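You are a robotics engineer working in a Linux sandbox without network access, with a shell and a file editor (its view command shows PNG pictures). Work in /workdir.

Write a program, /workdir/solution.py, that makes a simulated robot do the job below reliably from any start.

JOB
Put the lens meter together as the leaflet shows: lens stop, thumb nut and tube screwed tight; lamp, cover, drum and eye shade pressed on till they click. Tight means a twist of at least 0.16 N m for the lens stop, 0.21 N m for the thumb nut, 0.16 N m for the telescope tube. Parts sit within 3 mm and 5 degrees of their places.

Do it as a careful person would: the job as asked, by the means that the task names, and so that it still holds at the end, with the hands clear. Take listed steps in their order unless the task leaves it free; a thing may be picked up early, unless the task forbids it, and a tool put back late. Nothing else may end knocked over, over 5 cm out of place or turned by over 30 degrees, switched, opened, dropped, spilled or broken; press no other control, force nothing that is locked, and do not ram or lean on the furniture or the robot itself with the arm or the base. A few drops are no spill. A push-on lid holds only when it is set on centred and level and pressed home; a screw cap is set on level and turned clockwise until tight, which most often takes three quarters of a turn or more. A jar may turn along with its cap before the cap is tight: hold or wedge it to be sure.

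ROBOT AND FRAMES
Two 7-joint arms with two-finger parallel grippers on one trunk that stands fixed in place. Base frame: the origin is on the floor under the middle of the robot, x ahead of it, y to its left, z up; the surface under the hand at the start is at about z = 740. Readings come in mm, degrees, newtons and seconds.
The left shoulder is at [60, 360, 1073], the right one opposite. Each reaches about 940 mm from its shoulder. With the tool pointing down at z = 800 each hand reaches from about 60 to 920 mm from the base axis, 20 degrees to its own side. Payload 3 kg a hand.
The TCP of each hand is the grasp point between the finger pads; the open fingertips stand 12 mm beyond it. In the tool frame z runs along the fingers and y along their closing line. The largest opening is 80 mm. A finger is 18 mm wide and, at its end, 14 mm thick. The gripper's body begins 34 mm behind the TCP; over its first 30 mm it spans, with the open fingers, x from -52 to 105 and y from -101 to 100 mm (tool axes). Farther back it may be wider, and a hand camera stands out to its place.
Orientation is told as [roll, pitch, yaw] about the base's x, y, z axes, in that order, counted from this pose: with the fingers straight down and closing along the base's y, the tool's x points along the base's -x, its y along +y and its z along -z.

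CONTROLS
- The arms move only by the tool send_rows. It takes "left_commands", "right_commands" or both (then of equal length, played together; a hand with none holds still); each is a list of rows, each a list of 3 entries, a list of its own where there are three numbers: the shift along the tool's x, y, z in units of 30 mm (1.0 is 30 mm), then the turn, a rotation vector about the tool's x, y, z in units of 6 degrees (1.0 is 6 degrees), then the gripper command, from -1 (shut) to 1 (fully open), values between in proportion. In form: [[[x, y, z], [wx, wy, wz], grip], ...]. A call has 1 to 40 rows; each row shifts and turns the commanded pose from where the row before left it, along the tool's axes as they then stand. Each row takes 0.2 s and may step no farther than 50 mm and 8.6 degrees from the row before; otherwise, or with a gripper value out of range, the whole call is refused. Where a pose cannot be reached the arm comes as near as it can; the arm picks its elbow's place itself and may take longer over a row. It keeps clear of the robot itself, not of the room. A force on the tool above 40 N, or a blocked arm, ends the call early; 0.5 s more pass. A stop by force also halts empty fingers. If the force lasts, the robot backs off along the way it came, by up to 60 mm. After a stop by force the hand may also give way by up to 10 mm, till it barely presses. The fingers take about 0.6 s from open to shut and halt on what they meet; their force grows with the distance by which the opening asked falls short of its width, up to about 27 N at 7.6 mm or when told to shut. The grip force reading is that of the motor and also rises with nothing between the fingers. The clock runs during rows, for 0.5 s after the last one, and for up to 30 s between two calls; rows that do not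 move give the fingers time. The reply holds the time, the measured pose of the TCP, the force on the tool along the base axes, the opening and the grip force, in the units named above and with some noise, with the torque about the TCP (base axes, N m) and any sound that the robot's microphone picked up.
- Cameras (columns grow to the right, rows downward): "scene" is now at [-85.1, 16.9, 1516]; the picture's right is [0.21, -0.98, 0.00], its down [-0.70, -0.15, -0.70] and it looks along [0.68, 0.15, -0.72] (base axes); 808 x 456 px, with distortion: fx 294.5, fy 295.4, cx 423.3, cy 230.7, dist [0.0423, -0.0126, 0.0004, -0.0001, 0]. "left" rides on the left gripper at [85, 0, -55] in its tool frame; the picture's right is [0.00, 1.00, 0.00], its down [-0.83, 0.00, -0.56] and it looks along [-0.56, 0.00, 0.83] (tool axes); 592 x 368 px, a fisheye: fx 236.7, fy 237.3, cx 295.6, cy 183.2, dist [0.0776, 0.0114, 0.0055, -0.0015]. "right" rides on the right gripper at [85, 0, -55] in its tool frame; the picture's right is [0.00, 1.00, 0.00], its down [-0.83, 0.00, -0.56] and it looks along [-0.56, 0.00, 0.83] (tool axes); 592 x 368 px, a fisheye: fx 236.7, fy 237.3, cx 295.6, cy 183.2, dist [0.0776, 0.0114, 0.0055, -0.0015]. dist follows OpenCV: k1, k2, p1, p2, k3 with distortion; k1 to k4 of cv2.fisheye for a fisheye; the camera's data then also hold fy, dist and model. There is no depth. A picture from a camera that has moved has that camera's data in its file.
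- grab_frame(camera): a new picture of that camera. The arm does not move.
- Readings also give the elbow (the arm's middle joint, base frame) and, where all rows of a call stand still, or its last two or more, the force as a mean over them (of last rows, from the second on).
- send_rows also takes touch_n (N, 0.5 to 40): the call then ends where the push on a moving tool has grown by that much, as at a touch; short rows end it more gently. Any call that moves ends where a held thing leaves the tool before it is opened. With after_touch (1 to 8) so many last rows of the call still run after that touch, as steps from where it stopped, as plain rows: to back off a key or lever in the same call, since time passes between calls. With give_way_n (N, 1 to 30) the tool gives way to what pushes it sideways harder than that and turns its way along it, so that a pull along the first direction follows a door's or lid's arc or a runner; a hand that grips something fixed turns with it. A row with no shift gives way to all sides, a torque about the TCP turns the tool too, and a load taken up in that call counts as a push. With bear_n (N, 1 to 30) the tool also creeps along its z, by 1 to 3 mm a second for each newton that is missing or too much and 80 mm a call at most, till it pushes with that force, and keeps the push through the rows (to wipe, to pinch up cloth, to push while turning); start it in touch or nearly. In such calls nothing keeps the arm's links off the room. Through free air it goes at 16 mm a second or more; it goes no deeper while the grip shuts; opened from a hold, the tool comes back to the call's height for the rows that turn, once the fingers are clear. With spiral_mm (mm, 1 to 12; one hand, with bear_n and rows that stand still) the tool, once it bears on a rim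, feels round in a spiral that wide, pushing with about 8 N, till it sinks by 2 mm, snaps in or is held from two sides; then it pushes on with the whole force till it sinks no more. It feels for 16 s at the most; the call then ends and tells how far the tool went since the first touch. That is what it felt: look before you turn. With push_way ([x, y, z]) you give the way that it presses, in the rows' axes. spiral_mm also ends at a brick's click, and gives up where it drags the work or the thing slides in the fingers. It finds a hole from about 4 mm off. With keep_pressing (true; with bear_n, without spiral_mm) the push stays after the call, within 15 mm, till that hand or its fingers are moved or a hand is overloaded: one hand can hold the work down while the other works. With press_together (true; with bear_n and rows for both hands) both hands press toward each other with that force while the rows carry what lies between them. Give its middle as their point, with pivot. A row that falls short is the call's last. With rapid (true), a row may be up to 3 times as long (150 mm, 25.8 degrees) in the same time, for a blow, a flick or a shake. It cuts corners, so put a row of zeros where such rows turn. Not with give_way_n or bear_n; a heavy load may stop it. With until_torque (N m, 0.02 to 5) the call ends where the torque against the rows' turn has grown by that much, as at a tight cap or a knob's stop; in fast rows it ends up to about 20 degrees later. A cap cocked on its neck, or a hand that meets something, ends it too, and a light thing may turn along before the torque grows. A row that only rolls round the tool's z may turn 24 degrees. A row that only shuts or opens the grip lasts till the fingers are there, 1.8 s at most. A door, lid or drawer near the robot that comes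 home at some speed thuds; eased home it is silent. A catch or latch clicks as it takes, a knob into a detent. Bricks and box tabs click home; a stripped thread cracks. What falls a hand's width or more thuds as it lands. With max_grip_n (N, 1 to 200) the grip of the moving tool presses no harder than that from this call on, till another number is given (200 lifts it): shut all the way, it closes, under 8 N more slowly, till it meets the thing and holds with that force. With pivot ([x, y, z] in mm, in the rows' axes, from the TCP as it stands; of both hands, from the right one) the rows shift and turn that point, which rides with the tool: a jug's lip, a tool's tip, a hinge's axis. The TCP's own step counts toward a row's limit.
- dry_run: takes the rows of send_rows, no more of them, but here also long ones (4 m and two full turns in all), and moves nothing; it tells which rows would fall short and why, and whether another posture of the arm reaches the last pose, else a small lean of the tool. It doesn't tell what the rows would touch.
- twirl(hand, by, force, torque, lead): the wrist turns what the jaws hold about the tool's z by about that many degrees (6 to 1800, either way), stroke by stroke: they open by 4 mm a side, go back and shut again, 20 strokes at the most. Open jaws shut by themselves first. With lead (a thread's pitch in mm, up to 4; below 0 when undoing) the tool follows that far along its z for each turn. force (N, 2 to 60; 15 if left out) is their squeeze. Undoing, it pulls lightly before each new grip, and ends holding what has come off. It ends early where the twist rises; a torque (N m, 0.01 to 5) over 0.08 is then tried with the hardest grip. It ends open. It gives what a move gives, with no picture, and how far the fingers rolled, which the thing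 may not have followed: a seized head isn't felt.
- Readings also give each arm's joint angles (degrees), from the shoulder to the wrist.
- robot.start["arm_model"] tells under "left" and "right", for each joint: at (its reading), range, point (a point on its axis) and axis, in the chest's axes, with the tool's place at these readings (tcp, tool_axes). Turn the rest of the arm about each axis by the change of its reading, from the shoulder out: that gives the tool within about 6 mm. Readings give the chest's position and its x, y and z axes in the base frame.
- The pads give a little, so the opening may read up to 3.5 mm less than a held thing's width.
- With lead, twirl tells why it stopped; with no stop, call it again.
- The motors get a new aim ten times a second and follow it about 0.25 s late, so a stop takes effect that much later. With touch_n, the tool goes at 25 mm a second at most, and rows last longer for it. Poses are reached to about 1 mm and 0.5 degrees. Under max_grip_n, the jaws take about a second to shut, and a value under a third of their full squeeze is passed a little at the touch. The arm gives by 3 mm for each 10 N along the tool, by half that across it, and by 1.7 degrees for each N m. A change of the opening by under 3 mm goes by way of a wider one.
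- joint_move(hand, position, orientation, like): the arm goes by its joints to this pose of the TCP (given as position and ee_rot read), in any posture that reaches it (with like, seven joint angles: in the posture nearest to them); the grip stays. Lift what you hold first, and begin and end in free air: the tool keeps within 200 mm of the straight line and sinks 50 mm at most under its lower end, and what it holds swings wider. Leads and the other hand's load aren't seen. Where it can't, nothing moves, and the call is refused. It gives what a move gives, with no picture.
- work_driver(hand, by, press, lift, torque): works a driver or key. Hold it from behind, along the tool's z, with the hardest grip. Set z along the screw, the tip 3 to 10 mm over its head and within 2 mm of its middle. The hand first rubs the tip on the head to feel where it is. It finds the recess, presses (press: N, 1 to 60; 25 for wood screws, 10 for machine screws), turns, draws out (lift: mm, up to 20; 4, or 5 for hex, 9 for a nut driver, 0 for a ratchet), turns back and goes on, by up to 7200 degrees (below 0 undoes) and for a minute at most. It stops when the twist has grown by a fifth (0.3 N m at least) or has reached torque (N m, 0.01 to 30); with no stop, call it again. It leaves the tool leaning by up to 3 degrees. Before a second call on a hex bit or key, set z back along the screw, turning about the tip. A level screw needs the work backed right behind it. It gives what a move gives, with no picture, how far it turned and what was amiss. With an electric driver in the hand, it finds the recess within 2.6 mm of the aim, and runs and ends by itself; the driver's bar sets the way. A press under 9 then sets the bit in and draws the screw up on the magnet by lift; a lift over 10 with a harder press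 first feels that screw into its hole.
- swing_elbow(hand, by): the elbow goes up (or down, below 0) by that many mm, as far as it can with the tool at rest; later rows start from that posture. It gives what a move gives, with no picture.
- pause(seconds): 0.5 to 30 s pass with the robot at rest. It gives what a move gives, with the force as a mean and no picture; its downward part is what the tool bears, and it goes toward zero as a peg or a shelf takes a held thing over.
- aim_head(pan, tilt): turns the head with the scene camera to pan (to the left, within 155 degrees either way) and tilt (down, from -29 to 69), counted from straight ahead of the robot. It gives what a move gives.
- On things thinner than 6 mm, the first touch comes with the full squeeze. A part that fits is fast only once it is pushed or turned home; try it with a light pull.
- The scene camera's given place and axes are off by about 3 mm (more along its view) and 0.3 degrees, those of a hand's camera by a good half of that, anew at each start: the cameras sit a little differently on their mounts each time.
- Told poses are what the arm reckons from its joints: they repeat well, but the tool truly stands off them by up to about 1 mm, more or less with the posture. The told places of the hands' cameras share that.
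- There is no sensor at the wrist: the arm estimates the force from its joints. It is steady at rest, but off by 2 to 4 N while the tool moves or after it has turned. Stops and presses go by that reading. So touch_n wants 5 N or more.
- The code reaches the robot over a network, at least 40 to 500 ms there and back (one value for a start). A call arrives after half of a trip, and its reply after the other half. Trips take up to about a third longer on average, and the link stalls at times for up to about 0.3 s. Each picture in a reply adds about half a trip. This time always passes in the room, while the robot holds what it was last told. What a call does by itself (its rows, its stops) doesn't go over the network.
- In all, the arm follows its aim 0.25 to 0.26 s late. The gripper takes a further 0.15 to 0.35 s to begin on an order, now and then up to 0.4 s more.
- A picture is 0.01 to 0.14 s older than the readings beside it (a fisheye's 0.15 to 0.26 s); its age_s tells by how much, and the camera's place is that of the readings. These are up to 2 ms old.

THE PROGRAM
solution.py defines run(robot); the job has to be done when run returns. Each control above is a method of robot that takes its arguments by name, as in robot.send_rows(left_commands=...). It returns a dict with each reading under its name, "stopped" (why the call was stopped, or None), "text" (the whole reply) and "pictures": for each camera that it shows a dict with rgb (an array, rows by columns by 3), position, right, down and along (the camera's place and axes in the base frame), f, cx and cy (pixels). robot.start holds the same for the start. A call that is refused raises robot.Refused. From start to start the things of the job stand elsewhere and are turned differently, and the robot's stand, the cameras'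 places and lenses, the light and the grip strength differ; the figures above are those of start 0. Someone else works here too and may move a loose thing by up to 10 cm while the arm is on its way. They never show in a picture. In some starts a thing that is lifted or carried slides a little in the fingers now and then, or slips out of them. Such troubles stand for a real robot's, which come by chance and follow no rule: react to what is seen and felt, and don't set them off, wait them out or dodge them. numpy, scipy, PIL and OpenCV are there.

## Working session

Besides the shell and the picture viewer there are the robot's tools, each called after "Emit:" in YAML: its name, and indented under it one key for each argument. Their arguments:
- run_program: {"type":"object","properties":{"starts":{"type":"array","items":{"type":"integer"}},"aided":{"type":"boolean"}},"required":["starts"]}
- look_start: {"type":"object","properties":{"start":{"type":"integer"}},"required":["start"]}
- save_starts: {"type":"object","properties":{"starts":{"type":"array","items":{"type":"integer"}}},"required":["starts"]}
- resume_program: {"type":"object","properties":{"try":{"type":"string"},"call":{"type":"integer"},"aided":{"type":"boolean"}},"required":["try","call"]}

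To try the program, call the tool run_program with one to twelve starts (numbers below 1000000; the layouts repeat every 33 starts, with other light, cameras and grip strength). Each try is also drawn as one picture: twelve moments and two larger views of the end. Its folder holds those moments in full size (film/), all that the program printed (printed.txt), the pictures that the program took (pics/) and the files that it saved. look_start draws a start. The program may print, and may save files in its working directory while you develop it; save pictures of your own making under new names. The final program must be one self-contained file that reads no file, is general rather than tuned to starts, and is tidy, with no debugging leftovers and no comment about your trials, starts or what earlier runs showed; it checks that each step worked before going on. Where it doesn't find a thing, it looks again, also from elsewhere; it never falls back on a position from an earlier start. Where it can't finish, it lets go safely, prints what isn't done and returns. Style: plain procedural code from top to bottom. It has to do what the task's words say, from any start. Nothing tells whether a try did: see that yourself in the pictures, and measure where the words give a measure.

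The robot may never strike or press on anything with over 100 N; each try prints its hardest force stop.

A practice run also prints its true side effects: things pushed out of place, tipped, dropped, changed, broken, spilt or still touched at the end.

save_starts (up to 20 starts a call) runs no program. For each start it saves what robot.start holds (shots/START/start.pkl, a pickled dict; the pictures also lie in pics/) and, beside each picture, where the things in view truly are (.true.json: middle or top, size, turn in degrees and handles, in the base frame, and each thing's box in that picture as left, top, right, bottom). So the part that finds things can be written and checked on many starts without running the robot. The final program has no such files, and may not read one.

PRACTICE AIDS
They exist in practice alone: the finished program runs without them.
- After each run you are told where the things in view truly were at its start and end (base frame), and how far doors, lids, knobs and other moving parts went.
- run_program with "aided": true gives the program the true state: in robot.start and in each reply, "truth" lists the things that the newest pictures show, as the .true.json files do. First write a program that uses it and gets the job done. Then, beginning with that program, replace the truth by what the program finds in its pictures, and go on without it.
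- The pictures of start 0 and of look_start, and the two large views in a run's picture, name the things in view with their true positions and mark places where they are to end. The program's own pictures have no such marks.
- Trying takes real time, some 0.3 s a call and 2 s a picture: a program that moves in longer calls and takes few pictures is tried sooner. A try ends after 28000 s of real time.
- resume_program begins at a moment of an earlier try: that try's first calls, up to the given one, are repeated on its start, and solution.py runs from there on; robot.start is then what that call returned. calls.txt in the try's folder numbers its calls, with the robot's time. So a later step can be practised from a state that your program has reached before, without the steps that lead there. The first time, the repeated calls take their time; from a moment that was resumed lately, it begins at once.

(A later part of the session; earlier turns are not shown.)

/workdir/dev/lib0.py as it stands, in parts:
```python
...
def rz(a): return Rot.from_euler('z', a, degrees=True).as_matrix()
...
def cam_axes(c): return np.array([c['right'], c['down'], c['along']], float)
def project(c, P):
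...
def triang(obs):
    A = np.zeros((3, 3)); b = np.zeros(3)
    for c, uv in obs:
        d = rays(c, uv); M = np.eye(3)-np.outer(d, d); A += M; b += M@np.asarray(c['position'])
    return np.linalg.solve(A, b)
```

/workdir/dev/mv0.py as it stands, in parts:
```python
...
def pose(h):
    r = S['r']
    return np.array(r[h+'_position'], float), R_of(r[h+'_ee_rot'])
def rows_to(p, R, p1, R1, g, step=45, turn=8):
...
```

```bash
cd /workdir; grep -v None runs/006_start7/log.txt; cat > dev/show.py <<'EOF'
import sys; sys.path.insert(0,'/workdir/dev')
from lib0 import *
def grid(ims, n):
    h=max(i.shape[0] for i in ims); w=max(i.shape[1] for i in ims)
    ims=[cv2.copyMakeBorder(np.ascontiguousarray(i),0,h-i.shape[0],0,w-i.shape[1],cv2.BORDER_CONSTANT) for i in ims]
    while len(ims)%n: ims.append(np.zeros_like(ims[0]))
    return np.vstack([np.hstack(ims[i:i+n]) for i in range(0,len(ims),n)])
def lab(im,t):
    im=np.ascontiguousarray(im); cv2.putText(im,str(t),(3,16),0,0.55,(0,0,0),3); cv2.putText(im,str(t),(3,16),0,0.55,(0,255,255),1); return im
EOF
python3 -c "
import sys; sys.path.insert(0,'dev')
from show import *
L=pickle.load(open('runs/006_start7/pics.pkl','rb'))
f=lambda i:lab(cv2.resize(L[i][0]['rgb'][::-1,::-1,::-1][45:345,136:456],None,fx=1.5,fy=1.5,interpolation=cv2.INTER_CUBIC),i)
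cv2.imwrite('tmp/a.png',grid([f(i) for i in (0,2,3,4,5,6,8,9,29)],3))
f=lambda i:lab(cv2.resize(L[i][0]['rgb'][::-1,::-1,::-1][124:244,236:356],None,fx=2,fy=2,interpolation=cv2.INTER_CUBIC),i)
cv2.imwrite('tmp/b.png',grid([f(i) for i in list(range(11,27))+list(range(31,45))],6))
"
```

```text
(no output)
```

View /workdir/tmp/a.png

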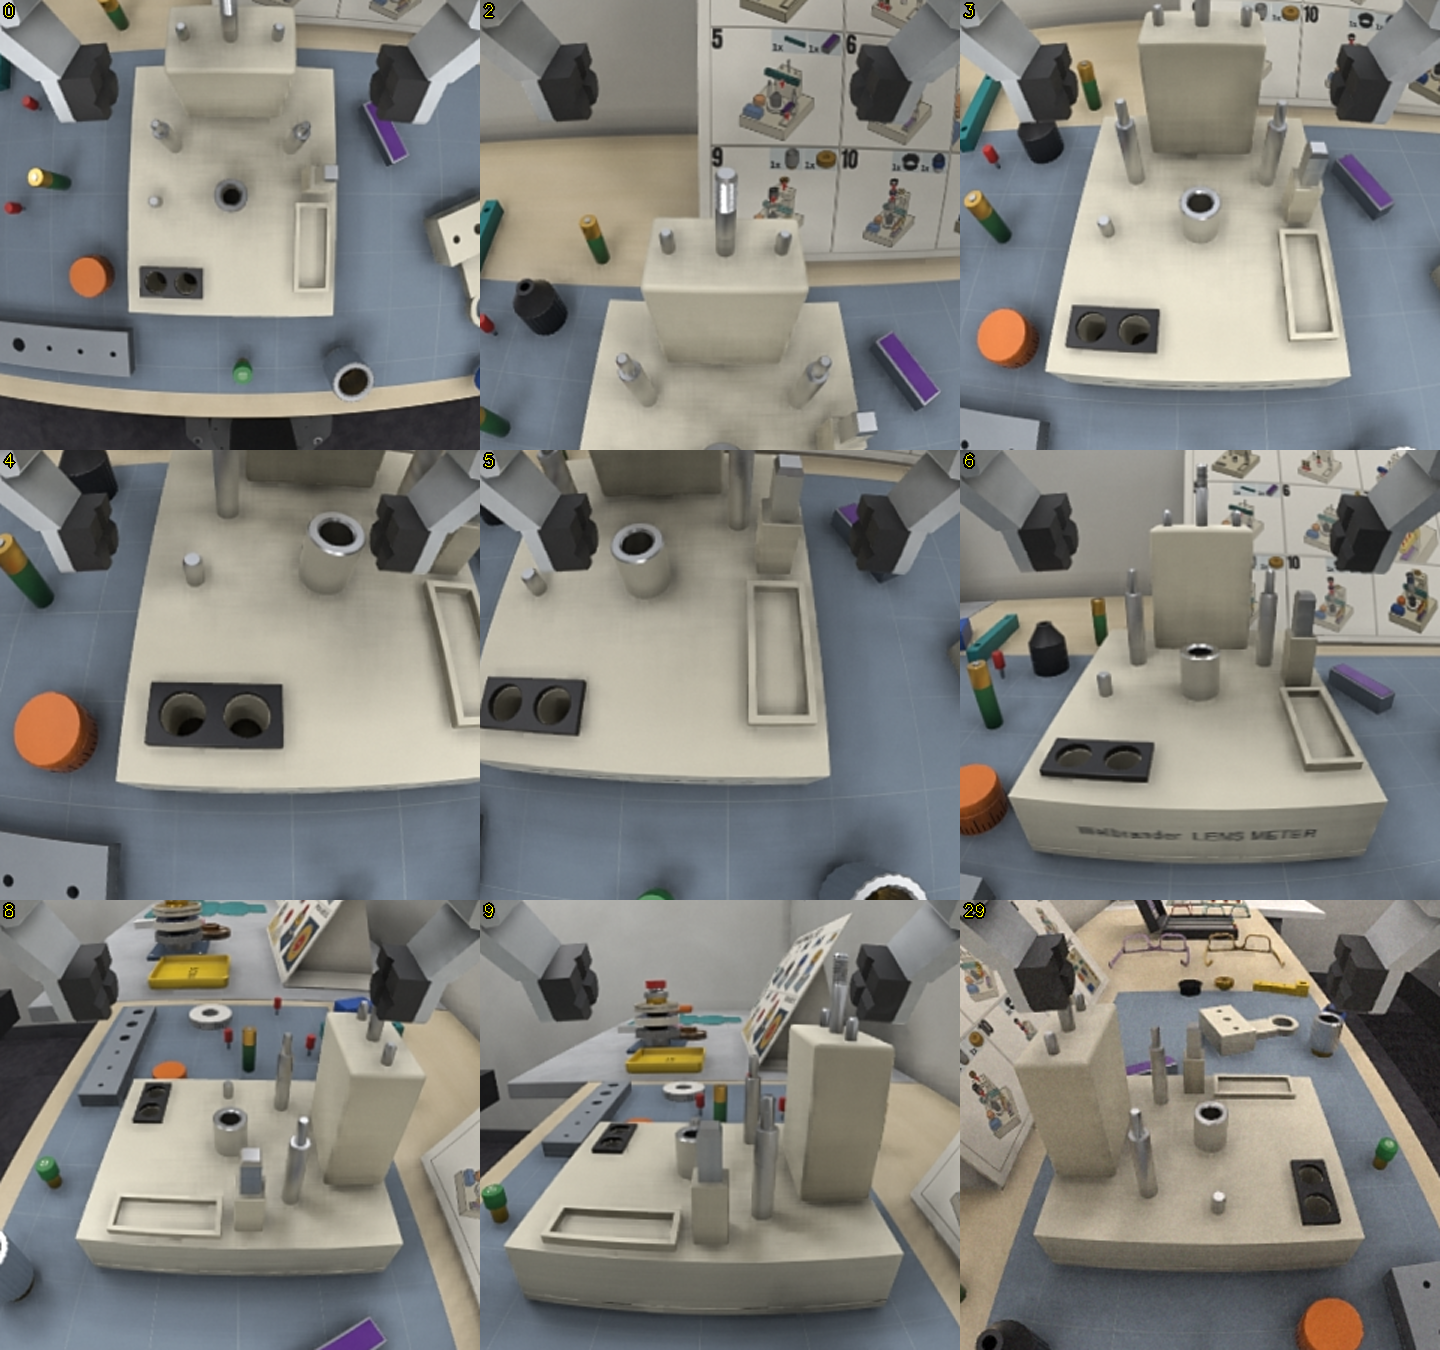

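View /workdir/tmp/b.png

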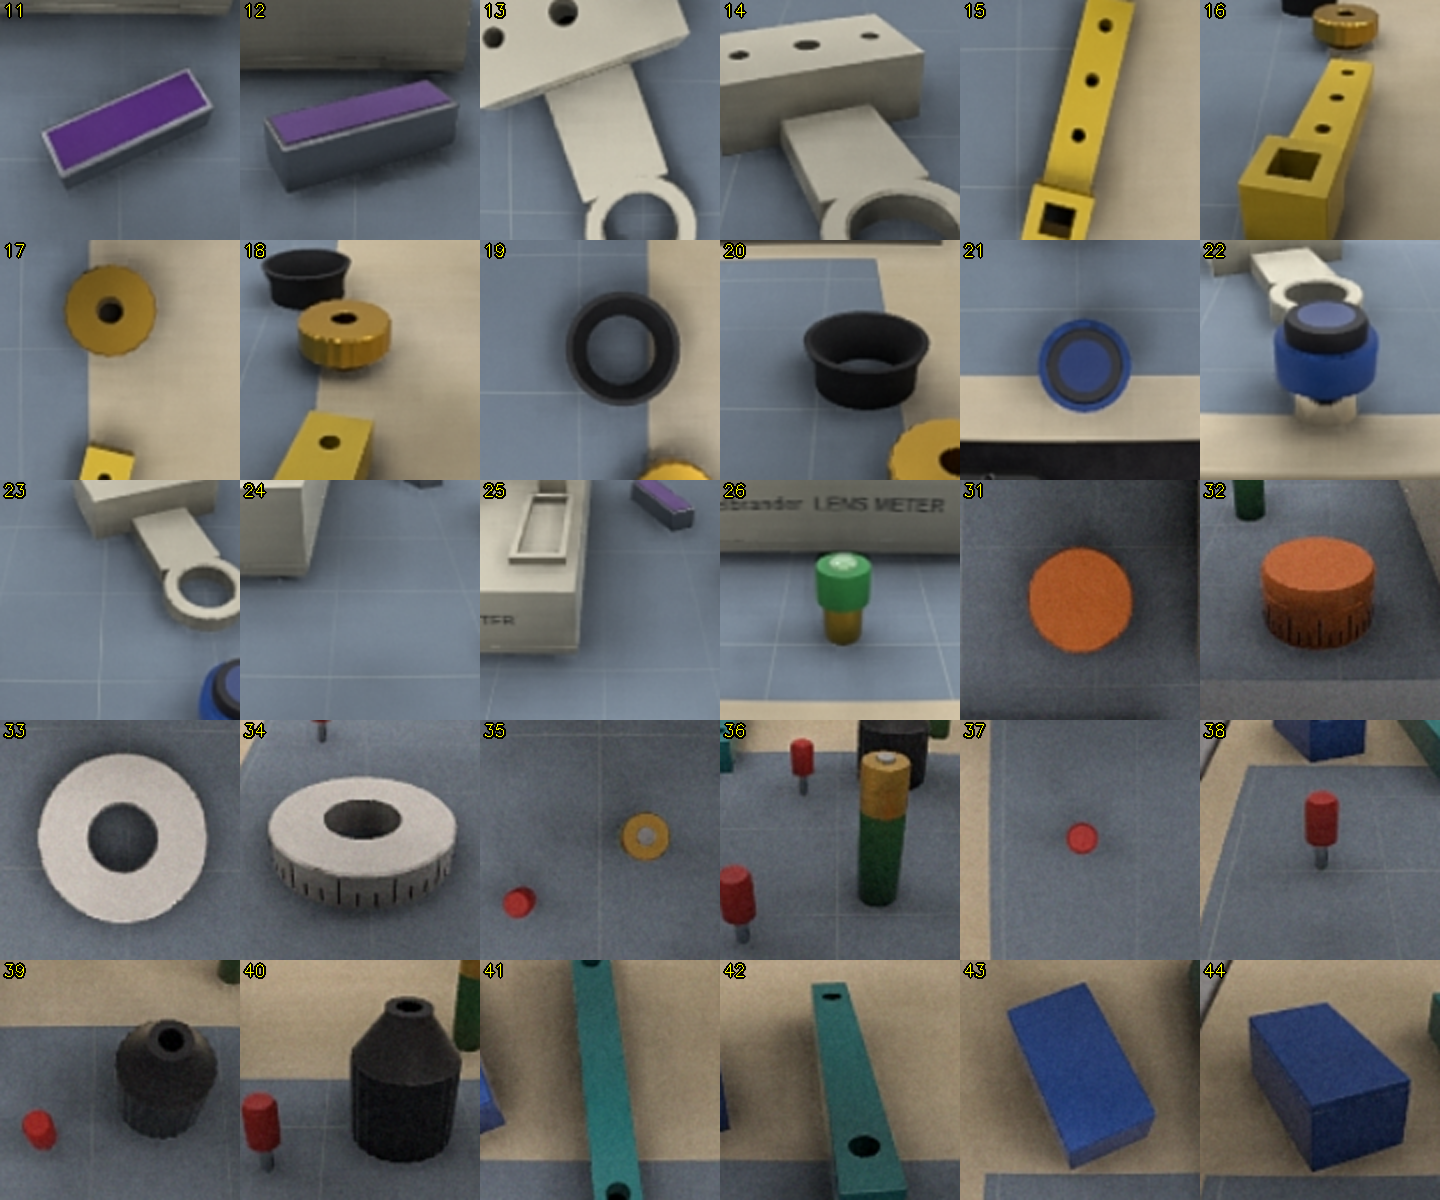

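```bash
cd /workdir; python3 - <<'EOF'
import re
for l in open('runs/006_start7/log.txt'):
    v=[[float(x) for x in m.split()] for m in re.findall(r'\[([^\]]*)\]',l)]
    if max(map(abs,v[1]))>1.5 or max(map(abs,v[2]))>0.7: print(l.strip())
EOF
sed -n 33,42p runs/006_start7/log.txt
python3 -c "
import sys; sys.path.insert(0,'dev')
from show import *
import glob
fs=sorted(glob.glob('runs/006_start7/film/*.png'))
print(cv2.imread(fs[0]).shape)
cv2.imwrite('tmp/a.png',grid([lab(cv2.imread(fs[i]),fs[i][-10:]) for i in (1,3,6,7)],2))
"
```

```text
go right [621.6  62.  936.9] err [ 0.1 -6.8  4.7] [-0.  -1.1 -0.1] None 4.4 []
go right [712.   62.  936.9] err [-88.6  -7.2   4. ] [-0.  -1.1 -0.1] None 5.6 []
go right [654.6 -84.1 880. ] err [ 1.6 -1.4 -0.2] [ 0.1   0.09 -0.16] None 33.8 []
go right [ 528. -312.  806.] err [-0.4 -1.8  0.4] [-0.09 -0.2  -0.24] None 55.0 []
go right [501.  -35.  826.9] err [ -62.7 -100.4   36.7] [  0.37 -41.3    0.12] None 72.1 []
go right [495.   54.  818.9] err [-45.9 -78.5  52.6] [  0.32 -51.1   -0.25] None 76.5 []
go right [436.3  53.9 880. ] err [  0.   -0.4 -23. ] [ 0.09 -0.4   0.14] None 79.8 []
go right [ 436.3   53.5 1000. ] err [  -0.6   -1.8 -132.1] [ 0.73 -0.1   0.33] None 80.7 []
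go right [ 420 -400 1000] err [  7.4 235.8 -70. ] [  0.69 -13.3   -0.02] None 82.8 []
go left [602.  328.  812.9] err [0.3 0.5 1.6] [ 0.08 -0.2   0.44] None 105.7 []
go right [501.  -35.  826.9] err [ -62.7 -100.4   36.7] [  0.37 -41.3    0.12] None 72.1 []
go right [443. -35. 818.] err [ 0.6  0.1 -0.4] [ 0.   0.3 -0.2] None 73.9 []
go right [443.6 -34.9 880. ] err [-0.8  0.4  0.7] [-0.  -0.1  0.2] None 75.3 []
go right [495.   54.  818.9] err [-45.9 -78.5  52.6] [  0.32 -51.1   -0.25] None 76.5 []
go right [437.  54. 810.] err [-0.7 -0.1  0.2] [ 0.09  0.2  -0.16] None 78.2 []
go right [436.3  53.9 880. ] err [  0.   -0.4 -23. ] [ 0.09 -0.4   0.14] None 79.8 []
go right [ 436.3   53.5 1000. ] err [  -0.6   -1.8 -132.1] [ 0.73 -0.1   0.33] None 80.7 []
go right [ 420 -400 1000] err [  7.4 235.8 -70. ] [  0.69 -13.3   -0.02] None 82.8 []
go left [621.6  62.  936.9] err [-0.2  1.   0.4] [-0.08 -0.1   0.06] None 86.8 []
go left [553.2 111.8 922.5] err [ 0.1 -1.4 -0.2] [0.21 0.21 0.  ] None 90.4 []
(400, 640, 3)
```

View /workdir/tmp/a.png

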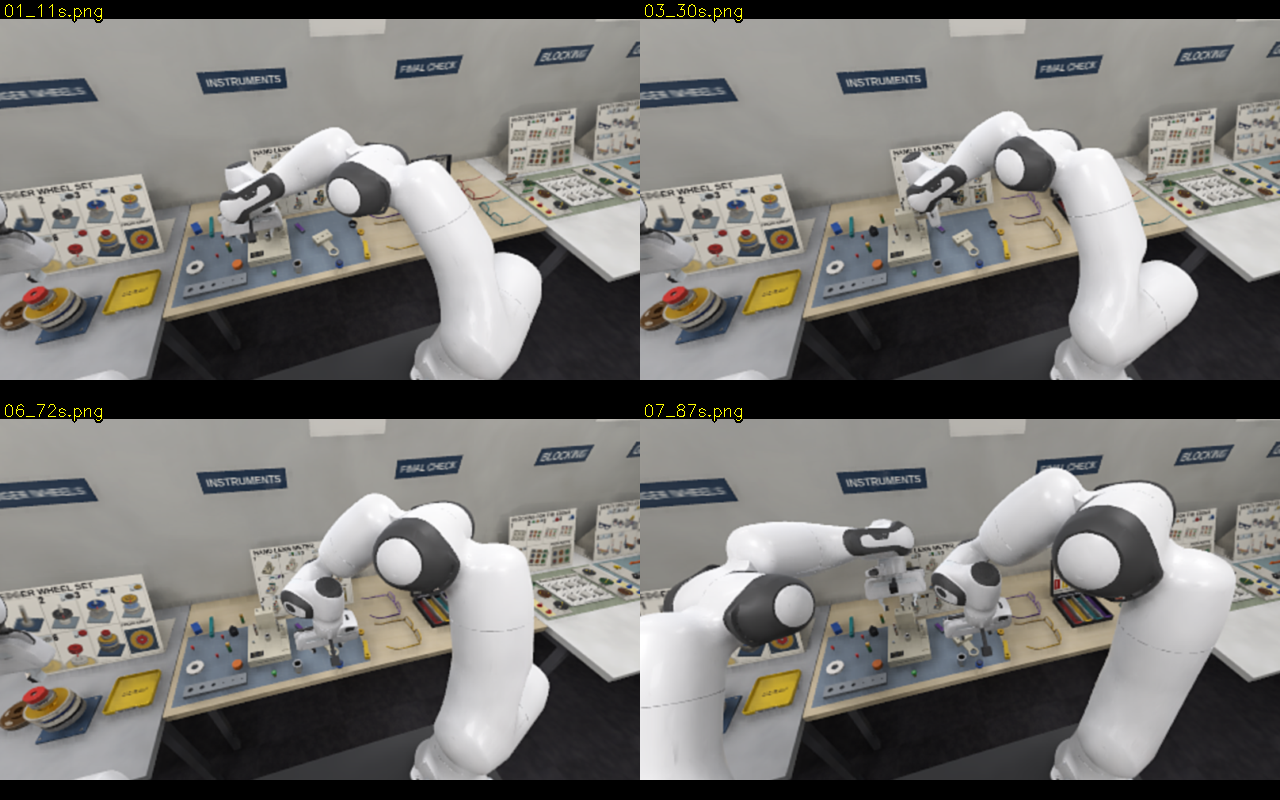

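```bash
cd /workdir; cat > dev/geo.py <<'EOF'
from show import *
from scipy.optimize import least_squares
# prims: ('box',x,y,sx,sy,z0,z1) ('rev',x,y,r0,r1,z0,z1) ('hole',x,y,r,r,z0,z1) ('slot',x,y,sx,sy,z0,z1)
def T_of(R,p):
    T=np.eye(4); T[:3,:3]=R; T[:3,3]=p; return T
def app(T,P): return np.asarray(P)@T[:3,:3].T+T[:3,3]
def dT(v): return T_of(Rot.from_rotvec(v[3:6],degrees=True).as_matrix(), v[:3])
def camT(c):
    U,_,V=np.linalg.svd(cam_axes(c).T); return T_of(U@V,c['position'])
def proj(c,q):
    k=c['dist']; r=np.hypot(q[...,0],q[...,1])+1e-12; t=np.arctan2(r,q[...,2]); t2=t*t
    s=t*(1+t2*(k[0]+t2*(k[1]+t2*(k[2]+t2*k[3]))))/r
    return np.stack([q[...,0]*s*c['f']+c['cx'],q[...,1]*s*c['fy']+c['cy']],-1)
def edges(prims,eye,ref=None,step=1.5):
    P=[];D=[];I=[]
    ref=ref or prims
    for i,(p,q) in enumerate(zip(prims,ref)):
        kind,x,y,a,b,z0,z1=p[:7]
        def line(A,B,L):
            n=int(min(30,max(1,L/step))); t=(np.arange(n)+0.5)/n; t=0.5+(t-0.5)*max(0,(L-2))/L
            A=np.array(A,float);B=np.array(B,float)
            P.append(A+t[:,None]*(B-A)); D.append(np.tile((B-A)/np.linalg.norm(B-A),(n,1))); I.append(np.full(n,i))
        if kind in('box','slot'):
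            for z in ((z0,z1) if kind=='box' else (z1,)):
                for s in(-1,1):
                    line([x-a/2,y+s*b/2,z],[x+a/2,y+s*b/2,z],q[3]); line([x+s*a/2,y-b/2,z],[x+s*a/2,y+b/2,z],q[4])
            if kind=='box' and q[6]-q[5]>3:
                for s in(-1,1):
                    for u in(-1,1): line([x+s*a/2,y+u*b/2,z0],[x+s*a/2,y+u*b/2,z1],q[6]-q[5])
        else:
            for r,z,rr in (((a,z0,q[3]),(b,z1,q[4])) if kind=='rev' else ((b,z1,q[4]),)):
                n=int(min(60,max(16,6.28*rr/step))); t=np.arange(n)*2*np.pi/n
                P.append(np.c_[x+r*np.cos(t),y+r*np.sin(t),np.full(n,z)]); D.append(np.c_[-np.sin(t),np.cos(t),0*t]); I.append(np.full(n,i))
            if kind=='rev' and q[6]-q[5]>3:
                e=eye-[q[1],q[2],q[5]]; k=(q[3]+(q[4]-q[3])/(q[6]-q[5])*e[2])/np.hypot(e[0],e[1])
                if abs(k)<1:
                    for s in(-1,1):
                        t=np.arctan2(e[1],e[0])+s*np.arccos(k)
                        line([x+a*np.cos(t),y+a*np.sin(t),z0],[x+b*np.cos(t),y+b*np.sin(t),z1],q[6]-q[5])
    return np.vstack(P),np.vstack(D),np.concatenate(I)
def inside(prims,Q,m):
    o=np.zeros(Q.shape[:-1],bool)
    for p in prims:
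        kind,x,y,a,b,z0,z1=p[:7]
        if kind=='box': o|=(abs(Q[...,0]-x)<a/2-m)&(abs(Q[...,1]-y)<b/2-m)&(Q[...,2]>z0-0.01)&(Q[...,2]<z1-m)
        if kind=='rev': o|=(np.hypot(Q[...,0]-x,Q[...,1]-y)<a+(b-a)*(Q[...,2]-z0)/(z1-z0)-m)&(Q[...,2]>z0-0.01)&(Q[...,2]<z1-m)
    return o
def visible(prims,P,eye):
    d=eye-P; d/=np.linalg.norm(d,axis=1)[:,None]
    t=np.r_[0.3,0.6,1,np.arange(2,20,1.5),np.arange(20,140,4)]
    return ~inside(prims,P[:,None]+d[:,None]*t[:,None],0.1).any(1)
def measure(c,uv,n,k):
    im=c['rgb'].astype(np.float32); s=np.arange(-k-1,k+1.01,0.25)
    t=np.c_[-n[:,1],n[:,0]]; pr=0
    for o in(-1,0,1):
        g=(uv[:,None]+n[:,None]*s[:,None]+o*t[:,None]).astype(np.float32)
        pr=pr+cv2.remap(im,g[...,0],g[...,1],cv2.INTER_CUBIC)/3
    g=np.linalg.norm(pr[:,6:]-pr[:,:-6],axis=2); s=s[3:-3]
    pk=(g[:,1:-1]>=g[:,:-2])&(g[:,1:-1]>g[:,2:])
    sc=pk*g[:,1:-1]*np.exp(-0.5*(s[1:-1]/(0.6*k))**2)
    j=sc.argmax(1)+1; r=np.arange(len(j)); a,b,cc=g[r,j-1],g[r,j],g[r,j+1]
    off=s[j]+0.25*0.5*(a-cc)/(a-2*b+cc-1e-6)
    return off,b*(sc.max(1)>0)
def finger_mask(uv):
    u=abs(uv[:,0]-295); v=uv[:,1]
    return ((u>80)&(v>232))|(v>335)|(v<5)|(np.hypot(u,v-183)>270)
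def fit(model,par,views,free,HE,ks=(5,3,2,1.5,1.5),he_free=False,per=None,sig=3.0):
    """views: list of (hand,c). par has X,Y,Z,A for pose. HE: hand->6vec"""
    par=dict(par); HE={h:np.array(v,float) for h,v in HE.items()}; hs=sorted(HE); p0=dict(par)
    V=np.zeros((len(views),6))
    def pack(): return np.r_[[par[k] for k in free],np.concatenate([HE[h] for h in hs]) if he_free else [],V.ravel() if per else []]
    def unpack(x):
        p=dict(par); p.update(zip(free,x)); i=len(free); H=HE; W=V
        if he_free: H={h:x[i+6*j:i+6*j+6] for j,h in enumerate(hs)}; i+=6*len(hs)
        if per: W=x[i:].reshape(-1,6)
        return p,H,W
    Cs=[camT(c) for h,c in views]
    def Ms(p,H,W):
        O=T_of(rz(p['A']),[p['X'],p['Y'],p['Z']])
        return [np.linalg.inv(C@dT(H[h]+w))@O for (h,c),C,w in zip(views,Cs,W)]
    for k in ks:
        ref=model(par); data=[]
        for (h,c),M in zip(views,Ms(par,HE,V)):
            eye=np.linalg.inv(M)[:3,3]; P,D,I=edges(ref,eye)
            uv=proj(c,app(M,P)); t=proj(c,app(M,P+0.1*D))-uv; ln=np.linalg.norm(t,axis=1); t/=ln[:,None]+1e-9; n=np.c_[-t[:,1],t[:,0]]
            ok=visible(ref,P,eye)&~finger_mask(uv)&(ln>0.02)
            off,g=measure(c,uv,n,k); ok&=g>12
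            J=[]
            for f in free:
                q=dict(par); q[f]+=0.01; J.append((edges(model(q),eye,ref)[0][ok]-P[ok])/0.01 if f not in 'XYZA' else 0*P[ok])
            data.append((P[ok],np.array(J),(uv+n*off[:,None])[ok],n[ok],np.minimum(1,g[ok]/50),I[ok]))
        x0=pack(); nf=len(free)
        def res(x):
            p,H,W=unpack(x); out=[]
            for (h,c),M,(P,J,tg,n,w,I) in zip(views,Ms(p,H,W),data):
                Q=P+np.tensordot(x[:nf]-x0[:nf],J,1)
                out.append(((proj(c,app(M,Q))-tg)*n).sum(1)*w)
            r=np.concatenate(out); r=np.sign(r)*0.3*np.sqrt(np.log1p((r/0.3)**2))
            pr=[(p[f]-p0[f])/sig*(0.3 if f not in 'XYZA' else 0.01) for f in free]
            return np.r_[r,pr,(W/np.array([per[0]]*3+[per[1]]*3)).ravel() if per else []]
        s=least_squares(res,x0,max_nfev=6,diff_step=None,x_scale=1.0)
        par,HE,V=unpack(s.x)
    return par,HE,V,np.sqrt(np.mean(s.fun**2))
def overlay(model,par,h,c,HE,w=np.zeros(6),z=3,pad=8):
    M=np.linalg.inv(camT(c)@dT(HE[h]+w))@T_of(rz(par['A']),[par['X'],par['Y'],par['Z']]); ref=model(par)
    eye=np.linalg.inv(M)[:3,3]; P,D,I=edges(ref,eye); uv=proj(c,app(M,P))[visible(ref,P,eye)]
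    lo=np.maximum(uv.min(0)-pad,0).astype(int); hi=(uv.max(0)+pad).astype(int)
    if z>20: z=z/max(hi-lo)
    im=cv2.resize(c['rgb'][lo[1]:hi[1],lo[0]:hi[0],::-1],None,fx=z,fy=z,interpolation=cv2.INTER_CUBIC)
    for u in (uv-lo+0.5)*z-0.5: cv2.circle(im,tuple((u*16).astype(int)),10,(255,0,255),-1,cv2.LINE_AA,4)
    return im[::-1,::-1]
EOF
cat > dev/fitbase.py <<'EOF'
from geo import *
L=pickle.load(open('/workdir/runs/006_start7/pics.pkl','rb'))
def base(p):
    g=type('o',(),p)
    return [('box',0,0,g.w,g.l,2,g.deck),('box',0,g.ty,g.tw,g.tl,g.deck,g.th),('rev',0,g.sy,g.sr,g.sr,g.deck,g.sh),('hole',0,g.sy,g.sb,g.sb,0,g.sh),
     ('rev',0,g.uy,g.ur,g.ur,g.th,g.uh),('rev',g.dx,g.uy,g.dr,g.dr,g.th,g.dh),('rev',-g.dx,g.uy,g.dr,g.dr,g.th,g.dh),
     ('rev',g.px,g.py,g.pr,g.pr,g.deck,g.ph),('rev',-g.px,g.py,g.pr,g.pr,g.deck,g.ph),('rev',g.px,g.py,g.pr2,g.pr2,g.ph,g.ph2),('rev',-g.px,g.py,g.pr2,g.pr2,g.ph,g.ph2),
     ('box',g.qx,g.qy,g.qa,g.qa,g.deck,g.qh),('box',g.qx,g.qy,g.qb,g.qb,g.qh,g.qh2),('rev',g.mx,g.my,g.mr,g.mr,g.deck,g.mh),
     ('box',g.bx,g.by,g.bw,g.bl,g.deck,g.bh),('hole',g.bx-g.bd,g.by,g.br,g.br,0,g.bh),('hole',g.bx+g.bd,g.by,g.br,g.br,0,g.bh),
     ('box',g.fx,g.fy,g.fw,g.fl,g.deck,g.fh),('slot',g.fx,g.fy,g.fw2,g.fl2,0,g.fh)]
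par=dict(X=603,Y=62,Z=740,A=-91,w=152,l=186,deck=34,ty=71.5,tw=64,tl=36,th=133,sy=-6.5,sr=11,sh=58,sb=6.5,uy=71.5,ur=4,uh=167,dx=24,dr=3,dh=143,px=42,py=30,pr=5,ph=84,pr2=3,ph2=98,qx=57,qy=5.5,qa=16,qh=68,qb=10,qh2=91,mx=-54,my=-10,mr=4,mh=46,bx=-43.3,by=-68,bw=48,bl=24,bh=37,bd=11,br=8,fx=57,fy=-41.5,fw=25,fl=63,fh=38,fw2=19,fl2=57)
HE=dict(left=np.zeros(6),right=np.zeros(6))
ids=[0,2,3,4,5,6,7,8,9,10,27,28,29,30]
views=[('right' if i<27 else 'left',L[i][0]) for i in ids]
if __name__=='__main__':
    par,HE,V,e=fit(base,par,views,['X','Y','A','deck','th','ph','qh','sh','qh2','ph2','dh','bh','fh','mh'],HE,ks=(6,5,4),he_free=True); print(e,HE)
    par,HE,V,e=fit(base,par,views,[k for k in par if k not in ('Z',)],HE,ks=(4,3,2,1.5),he_free=True,per=(0.3,0.05))
    print(e,{k:round(float(v),2) for k,v in par.items()},HE); print(V.round(2))
    pickle.dump((par,HE,V),open('/workdir/tmp/base.pkl','wb'))
    cv2.imwrite('/workdir/tmp/a.png',grid([overlay(base,par,*views[i],HE,V[i],700) for i in (2,8)],2))
EOF
cd dev; time python3 fitbase.py
```

```text
0.41582123806405635 {'left': array([ 2.70247907,  1.07599934, -0.96396554,  0.17935398, -0.02740509,
       -0.1275948 ]), 'right': array([ 1.27514563,  1.91396328, -0.19980463,  0.04788464, -0.04610433,
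       -0.23765855])}
0.26141752660710504 {'X': 603.97, 'Y': 63.33, 'Z': 740.0, 'A': -90.74, 'w': 152.28, 'l': 186.42, 'deck': 40.63, 'ty': 71.44, 'tw': 65.93, 'tl': 39.15, 'th': 130.69, 'sy': -6.7, 'sr': 11.06, 'sh': 60.57, 'sb': 6.93, 'uy': 71.64, 'ur': 3.97, 'uh': 166.16, 'dx': 24.21, 'dr': 3.03, 'dh': 141.91, 'px': 42.25, 'py': 30.38, 'pr': 5.45, 'ph': 88.57, 'pr2': 3.03, 'ph2': 102.3, 'qx': 58.28, 'qy': 5.3, 'qa': 15.61, 'qh': 72.42, 'qb': 10.11, 'qh2': 93.39, 'mx': -54.27, 'my': -10.75, 'mr': 4.17, 'mh': 43.52, 'bx': -43.35, 'by': -69.05, 'bw': 46.94, 'bl': 23.01, 'bh': 41.93, 'bd': 11.03, 'br': 7.48, 'fx': 57.83, 'fy': -41.59, 'fw': 23.32, 'fl': 62.61, 'fh': 40.62, 'fw2': 23.32, 'fl2': 56.58} {'left': array([ 2.43704008, -2.19117844, -1.94605465, -0.42031056, -0.0270049 ,
       -0.16058855]), 'right': array([ 0.73726933,  1.07053562, -0.42200393, -0.04360071,  0.15496805,
       -0.22597253])}
[[-0.13  0.32 -0.22 -0.03 -0.03 -0.01]
 [ 0.06  0.11 -0.03  0.   -0.02 -0.02]
 [-0.25 -0.11  0.51 -0.01 -0.03  0.02]
 [-0.14  0.11  0.06 -0.01 -0.01 -0.  ]
 [ 0.3  -0.42  0.17  0.03  0.03 -0.03]
 [-0.4   0.1   0.21 -0.   -0.05  0.03]
 [-0.24 -0.03 -0.28  0.02 -0.03  0.03]
 [ 0.47  0.01 -0.25 -0.    0.09 -0.05]
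 [ 0.18 -0.03  0.01 -0.01  0.02 -0.  ]
 [ 0.14 -0.06 -0.19  0.01  0.02  0.02]
 [ 0.18  0.5   0.33 -0.04  0.02  0.03]
 [ 0.52  0.13 -0.11 -0.01  0.03 -0.03]
 [-0.51 -0.57 -0.11  0.03 -0.05  0.01]
 [-0.2  -0.06 -0.1   0.02 -0.   -0.01]]
real	0m30.412s
user	0m34.388s
sys	0m0.890s
```

View /workdir/tmp/a.png

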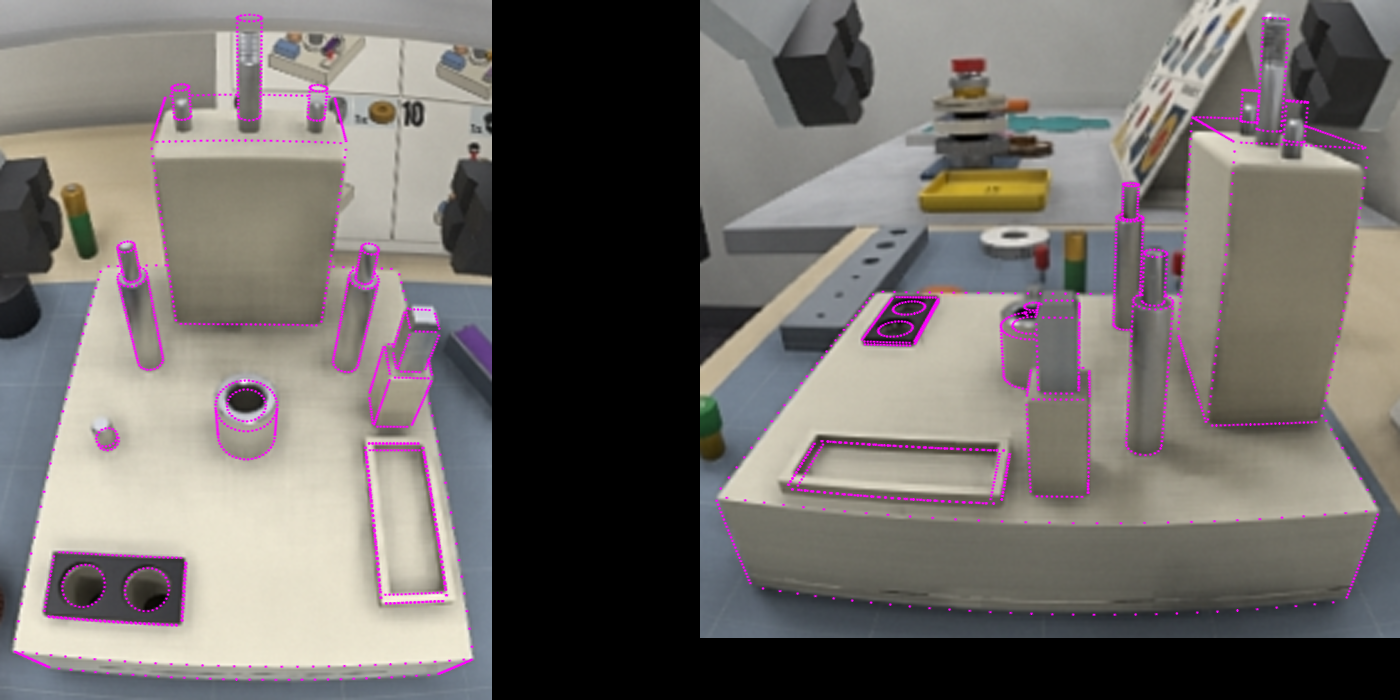

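```bash
cd /workdir/dev; cat > f2.py <<'EOF'
from fitbase import *
par,HE,V=pickle.load(open('/workdir/tmp/base.pkl','rb'))
par.update(th=126,dh=138,sh=66.5,mh=52,fh=45,fw=26,fl=64,fw2=19.5,fl2=57.5,qh2=97,bh=43,tw=64,tl=37)
par,HE,V,e=fit(base,par,views,[k for k in par if k not in ('Z',)],HE,ks=(3,2,1.5,1.5),he_free=True,per=(0.3,0.05))
print(e,{k:round(float(v),2) for k,v in par.items()},{h:v.round(2) for h,v in HE.items()}); print(V.std(0).round(2))
pickle.dump((par,HE,V),open('/workdir/tmp/base2.pkl','wb'))
cv2.imwrite('/workdir/tmp/a.png',grid([overlay(base,par,*views[i],HE,V[i],800) for i in (5,7)],2))
EOF
python3 f2.py
cat > fitparts.py <<'EOF'
from geo import *
L=pickle.load(open('/workdir/runs/006_start7/pics.pkl','rb'))
_,HE,_=pickle.load(open('/workdir/tmp/base2.pkl','rb'))
def M(src): return lambda p: eval(src,dict(p))
PARTS={
'battery':("[('rev',0,0,r,r,0,h1),('rev',0,0,r,r,h1,h2),('rev',0,0,r2,r2,h2,h3)]",dict(r=7,h1=32,h2=48,r2=2.7,h3=49),(612,212,0)),
'pin':("[('rev',0,0,r,r,0,h1),('rev',0,0,r2,r2,h1,h2)]",dict(r=2,h1=10,h2=26,r2=5),(653,346,0)),
'lamp':("[('rev',0,0,r,r,0,h1),('rev',0,0,r2,r2,h1,h2)]",dict(r=6,h1=12,h2=24,r2=8),(456,54,0)),
'wheel':("[('rev',0,0,r,r,0,h),('hole',0,0,r2,r2,0,h)]",dict(r=27.5,h=12,r2=11.7),(563,328,0)),
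'drum':("[('rev',0,0,r,r,0,h)]",dict(r=17,h=20),(533,181,0)),
'stop':("[('rev',0,0,r,r,0,h),('rev',0,0,r,r2,h,h2),('hole',0,0,r3,r3,0,h2)]",dict(r=16,h=28,r2=6.5,h2=45,r3=3.5),(700,200,0)),
'cover':("[('box',0,0,a,b,0,h)]",dict(a=53,b=29,h=23),(763,349,24)),
'pad':("[('box',0,0,a,b,0,h),('box',0,0,a2,b2,h,h2)]",dict(a=18,b=56,h=14,a2=15,b2=53,h2=15),(655,-66,-64)),
'table':("[('box',0,0,a,b,0,h),('hole',d,0,r,r,0,h),('hole',-d,0,r,r,0,h)]",dict(a=112,b=14,h=18,d=42,r=3.7),(759,292,6)),
'arm':("[('box',0,33,a,a,0,h),('box',0,(y0+23)/2,b,23-y0,z0,h2),('slot',0,33,s,s,0,h)]+[('hole',0,y1+i*d,r,r,0,h2) for i in(-1,0,1)]",dict(a=20,h=20,y0=-43,b=16,z0=0,h2=12,s=11.2,y1=-14,d=19,r=2.6),(476,-298,76)),
'bridge':("[('box',0,39.5,a,b,0,h),('box',0,(y0+19.5)/2,w,19.5-y0,0,h2),('rev',0,y1,R,R,0,h3),('hole',0,y1,r,r,0,h3),('hole',0,39.5,r1,r1,0,h),('hole',d,39.5,r2,r2,0,h),('hole',-d,39.5,r2,r2,0,h)]",dict(a=72,b=40,h=26,y0=-22,w=32,h2=12,y1=-39,R=20,r=13,h3=12,r1=4.8,d=24,r2=3.6),(536,-159,-70)),
'eyepiece':("[('rev',0,0,r,r,0,h),('rev',0,0,r2,r2,h,h2),('rev',0,0,r3,r3,h2,h3),('hole',0,0,r4,r4,0,h3)]",dict(r=10,h=12,r2=15,h2=26,r3=12,h3=32,r4=8.5),(431,-177,0)),
'nut':("[('rev',0,0,r0,r0,0,h0),('rev',0,0,r,r,h0,h),('hole',0,0,r2,r2,0,h)]",dict(r0=9,h0=4,r=15,h=15,r2=4.3),(564,-306,0)),
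'shade':("[('rev',0,0,r,r,0,h),('rev',0,0,r,r2,h,h2),('hole',0,0,r3,r3,0,h2)]",dict(r=15.5,h=9,r2=18.5,h2=18,r3=16.5),(616,-288,0)),
'tube':("[('rev',0,0,r0,r0,0,h0),('rev',0,0,r,r,h0,h),('hole',0,0,r2,r2,0,h)]",dict(r0=12,h0=10,r=15,h=48,r2=10.7),(455,-50,0)),
}
if __name__=='__main__':
    print(triang([(L[0][0],[455-352/1.5,322-380/1.5]),(L[29][0],[455-(1329-960)/1.5,322-(1018-900)/1.5])]))
    ims=[]
    for n,(src,par,(x,y,a)) in PARTS.items():
        if len(sys.argv)>1 and n not in sys.argv: continue
        if n=='tube': x,y,z=triang([(L[0][0],[455-352/1.5,322-380/1.5]),(L[29][0],[455-(1329-960)/1.5,322-(1018-900)/1.5])]); par['h']=z-740
        P=np.array([x,y,752.]); c=[]
        for i,l in enumerate(L):
            uv=project(l[0],P[None]); d=np.linalg.norm(P-l[0]['position'])
            if not finger_mask(uv+[0,15])[0] and uv[0,1]>25 and d<330: c.append((d,i))
        ids=[i for d,i in sorted(c)[:5]]; views=[('right' if i<27 else 'left',L[i][0]) for i in ids]
        par=dict(par,X=x+0.7,Y=y+0.7,Z=740.3,A=a); m=M(src); po=['X','Y']+(['A'] if a else [])
        par,_,V,e=fit(m,par,views,po,HE,ks=(6,4,3))
        par,_,V,e=fit(m,par,views,[k for k in par if k not in 'XYZA']+po,HE,ks=(3,2,1.5),per=(0.7,0.05))
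        print(n,ids,round(e,2),{k:round(float(v),1) for k,v in par.items()})
        ims+=[lab(overlay(m,par,*views[i],HE,V[i],215),n) for i in (0,1)]
    cv2.imwrite('/workdir/tmp/b.png',grid(ims,6))
EOF
python3 fitparts.py
```

```text
0.2532584733724892 {'X': 604.0, 'Y': 63.3, 'Z': 740.0, 'A': -90.75, 'w': 152.69, 'l': 186.68, 'deck': 40.58, 'ty': 71.22, 'tw': 66.77, 'tl': 39.03, 'th': 125.26, 'sy': -6.76, 'sr': 11.02, 'sh': 65.45, 'sb': 6.45, 'uy': 71.82, 'ur': 3.97, 'uh': 166.43, 'dx': 24.2, 'dr': 2.92, 'dh': 136.85, 'px': 42.28, 'py': 30.4, 'pr': 5.45, 'ph': 88.74, 'pr2': 3.03, 'ph2': 102.6, 'qx': 58.39, 'qy': 5.25, 'qa': 15.6, 'qh': 72.75, 'qb': 10.01, 'qh2': 97.67, 'mx': -54.38, 'my': -10.67, 'mr': 4.07, 'mh': 51.59, 'bx': -43.43, 'by': -69.12, 'bw': 47.08, 'bl': 23.02, 'bh': 42.22, 'bd': 11.08, 'br': 7.43, 'fx': 58.43, 'fy': -42.13, 'fw': 25.82, 'fl': 63.95, 'fh': 45.15, 'fw2': 19.78, 'fl2': 57.88} {'left': array([ 2.62, -1.45, -1.85, -0.18, -0.07, -0.19]), 'right': array([ 0.69,  1.38, -0.93, -0.  ,  0.15, -0.22])}
[0.34 0.32 0.2  0.03 0.04 0.02]
[494.63365714 -10.55778761 839.99509862]
battery [40, 36, 39, 35, 38] 0.27 {'r': 6.8, 'h1': 30.8, 'h2': 47.6, 'r2': 2.6, 'h3': 49.1, 'X': 610.3, 'Y': 212.3, 'Z': 740.3, 'A': 0.0}
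pin [38, 37, 40, 33, 39] 0.26 {'r': 2.0, 'h1': 12.0, 'h2': 25.2, 'r2': 4.9, 'X': 652.1, 'Y': 347.3, 'Z': 740.3, 'A': 0.0}
lamp [26, 32, 24, 25, 31] 0.25 {'r': 5.7, 'h1': 13.5, 'h2': 24.1, 'r2': 7.8, 'X': 455.2, 'Y': 54.4, 'Z': 740.3, 'A': 0.0}
wheel [38, 34, 33, 36, 37] 0.24 {'r': 28.0, 'h': 11.8, 'r2': 11.7, 'X': 561.7, 'Y': 328.5, 'Z': 740.3, 'A': 0.0}
drum [36, 32, 31, 4, 34] 0.26 {'r': 16.3, 'h': 20.4, 'X': 532.0, 'Y': 181.8, 'Z': 740.3, 'A': 0.0}
stop [42, 40, 41, 39, 44] 0.24 {'r': 16.7, 'h': 28.9, 'r2': 7.1, 'h2': 44.8, 'r3': 3.8, 'X': 699.1, 'Y': 199.7, 'Z': 740.3, 'A': 0.0}
cover [44, 42, 43, 41, 38] 0.21 {'a': 53.4, 'b': 29.1, 'h': 22.6, 'X': 762.1, 'Y': 350.2, 'Z': 740.3, 'A': 24.2}
pad [12, 11, 7, 2, 20] 0.21 {'a': 16.2, 'b': 56.0, 'h': 14.4, 'a2': 16.2, 'b2': 53.0, 'h2': 14.4, 'X': 656.0, 'Y': -64.3, 'Z': 740.3, 'A': -63.7}
table [42, 44, 41, 43, 40] 0.21 {'a': 112.8, 'b': 13.8, 'h': 17.8, 'd': 42.6, 'r': 3.6, 'X': 758.2, 'Y': 292.4, 'Z': 740.3, 'A': 5.9}
arm [18, 16, 15, 14, 17] 0.16 {'a': 19.9, 'h': 20.3, 'y0': -43.3, 'b': 16.1, 'z0': 0.5, 'h2': 12.2, 's': 10.6, 'y1': -14.2, 'd': 19.1, 'r': 2.3, 'X': 476.7, 'Y': -296.8, 'Z': 740.3, 'A': 76.5}
bridge [14, 20, 13, 11, 21] 0.21 {'a': 72.5, 'b': 42.2, 'h': 25.9, 'y0': -23.6, 'w': 31.9, 'h2': 9.8, 'y1': -40.1, 'R': 20.0, 'r': 13.5, 'h3': 9.2, 'r1': 4.6, 'd': 24.3, 'r2': 3.1, 'X': 536.2, 'Y': -158.3, 'Z': 740.3, 'A': -69.7}
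eyepiece [22, 16, 21, 23, 24] 0.25 {'r': 9.4, 'h': 14.0, 'r2': 14.7, 'h2': 26.8, 'r3': 11.7, 'h3': 33.1, 'r4': 8.0, 'X': 431.5, 'Y': -176.1, 'Z': 740.3, 'A': 0.0}
nut [20, 18, 17, 19, 15] 0.27 {'r0': 7.5, 'h0': 6.5, 'r': 14.9, 'h': 15.3, 'r2': 4.2, 'X': 565.1, 'Y': -306.4, 'Z': 740.3, 'A': 0.0}
shade [20, 19, 17, 18, 16] 0.24 {'r': 15.9, 'h': 5.7, 'r2': 19.0, 'h2': 15.0, 'r3': 16.9, 'X': 618.8, 'Y': -288.6, 'Z': 740.3, 'A': 0.0}
tube [5, 6, 24, 14, 4] 0.28 {'r0': 11.6, 'h0': 10.7, 'r': 14.7, 'h': 99.7, 'r2': 10.0, 'X': 495.3, 'Y': -9.9, 'Z': 740.3, 'A': 0.0}
```

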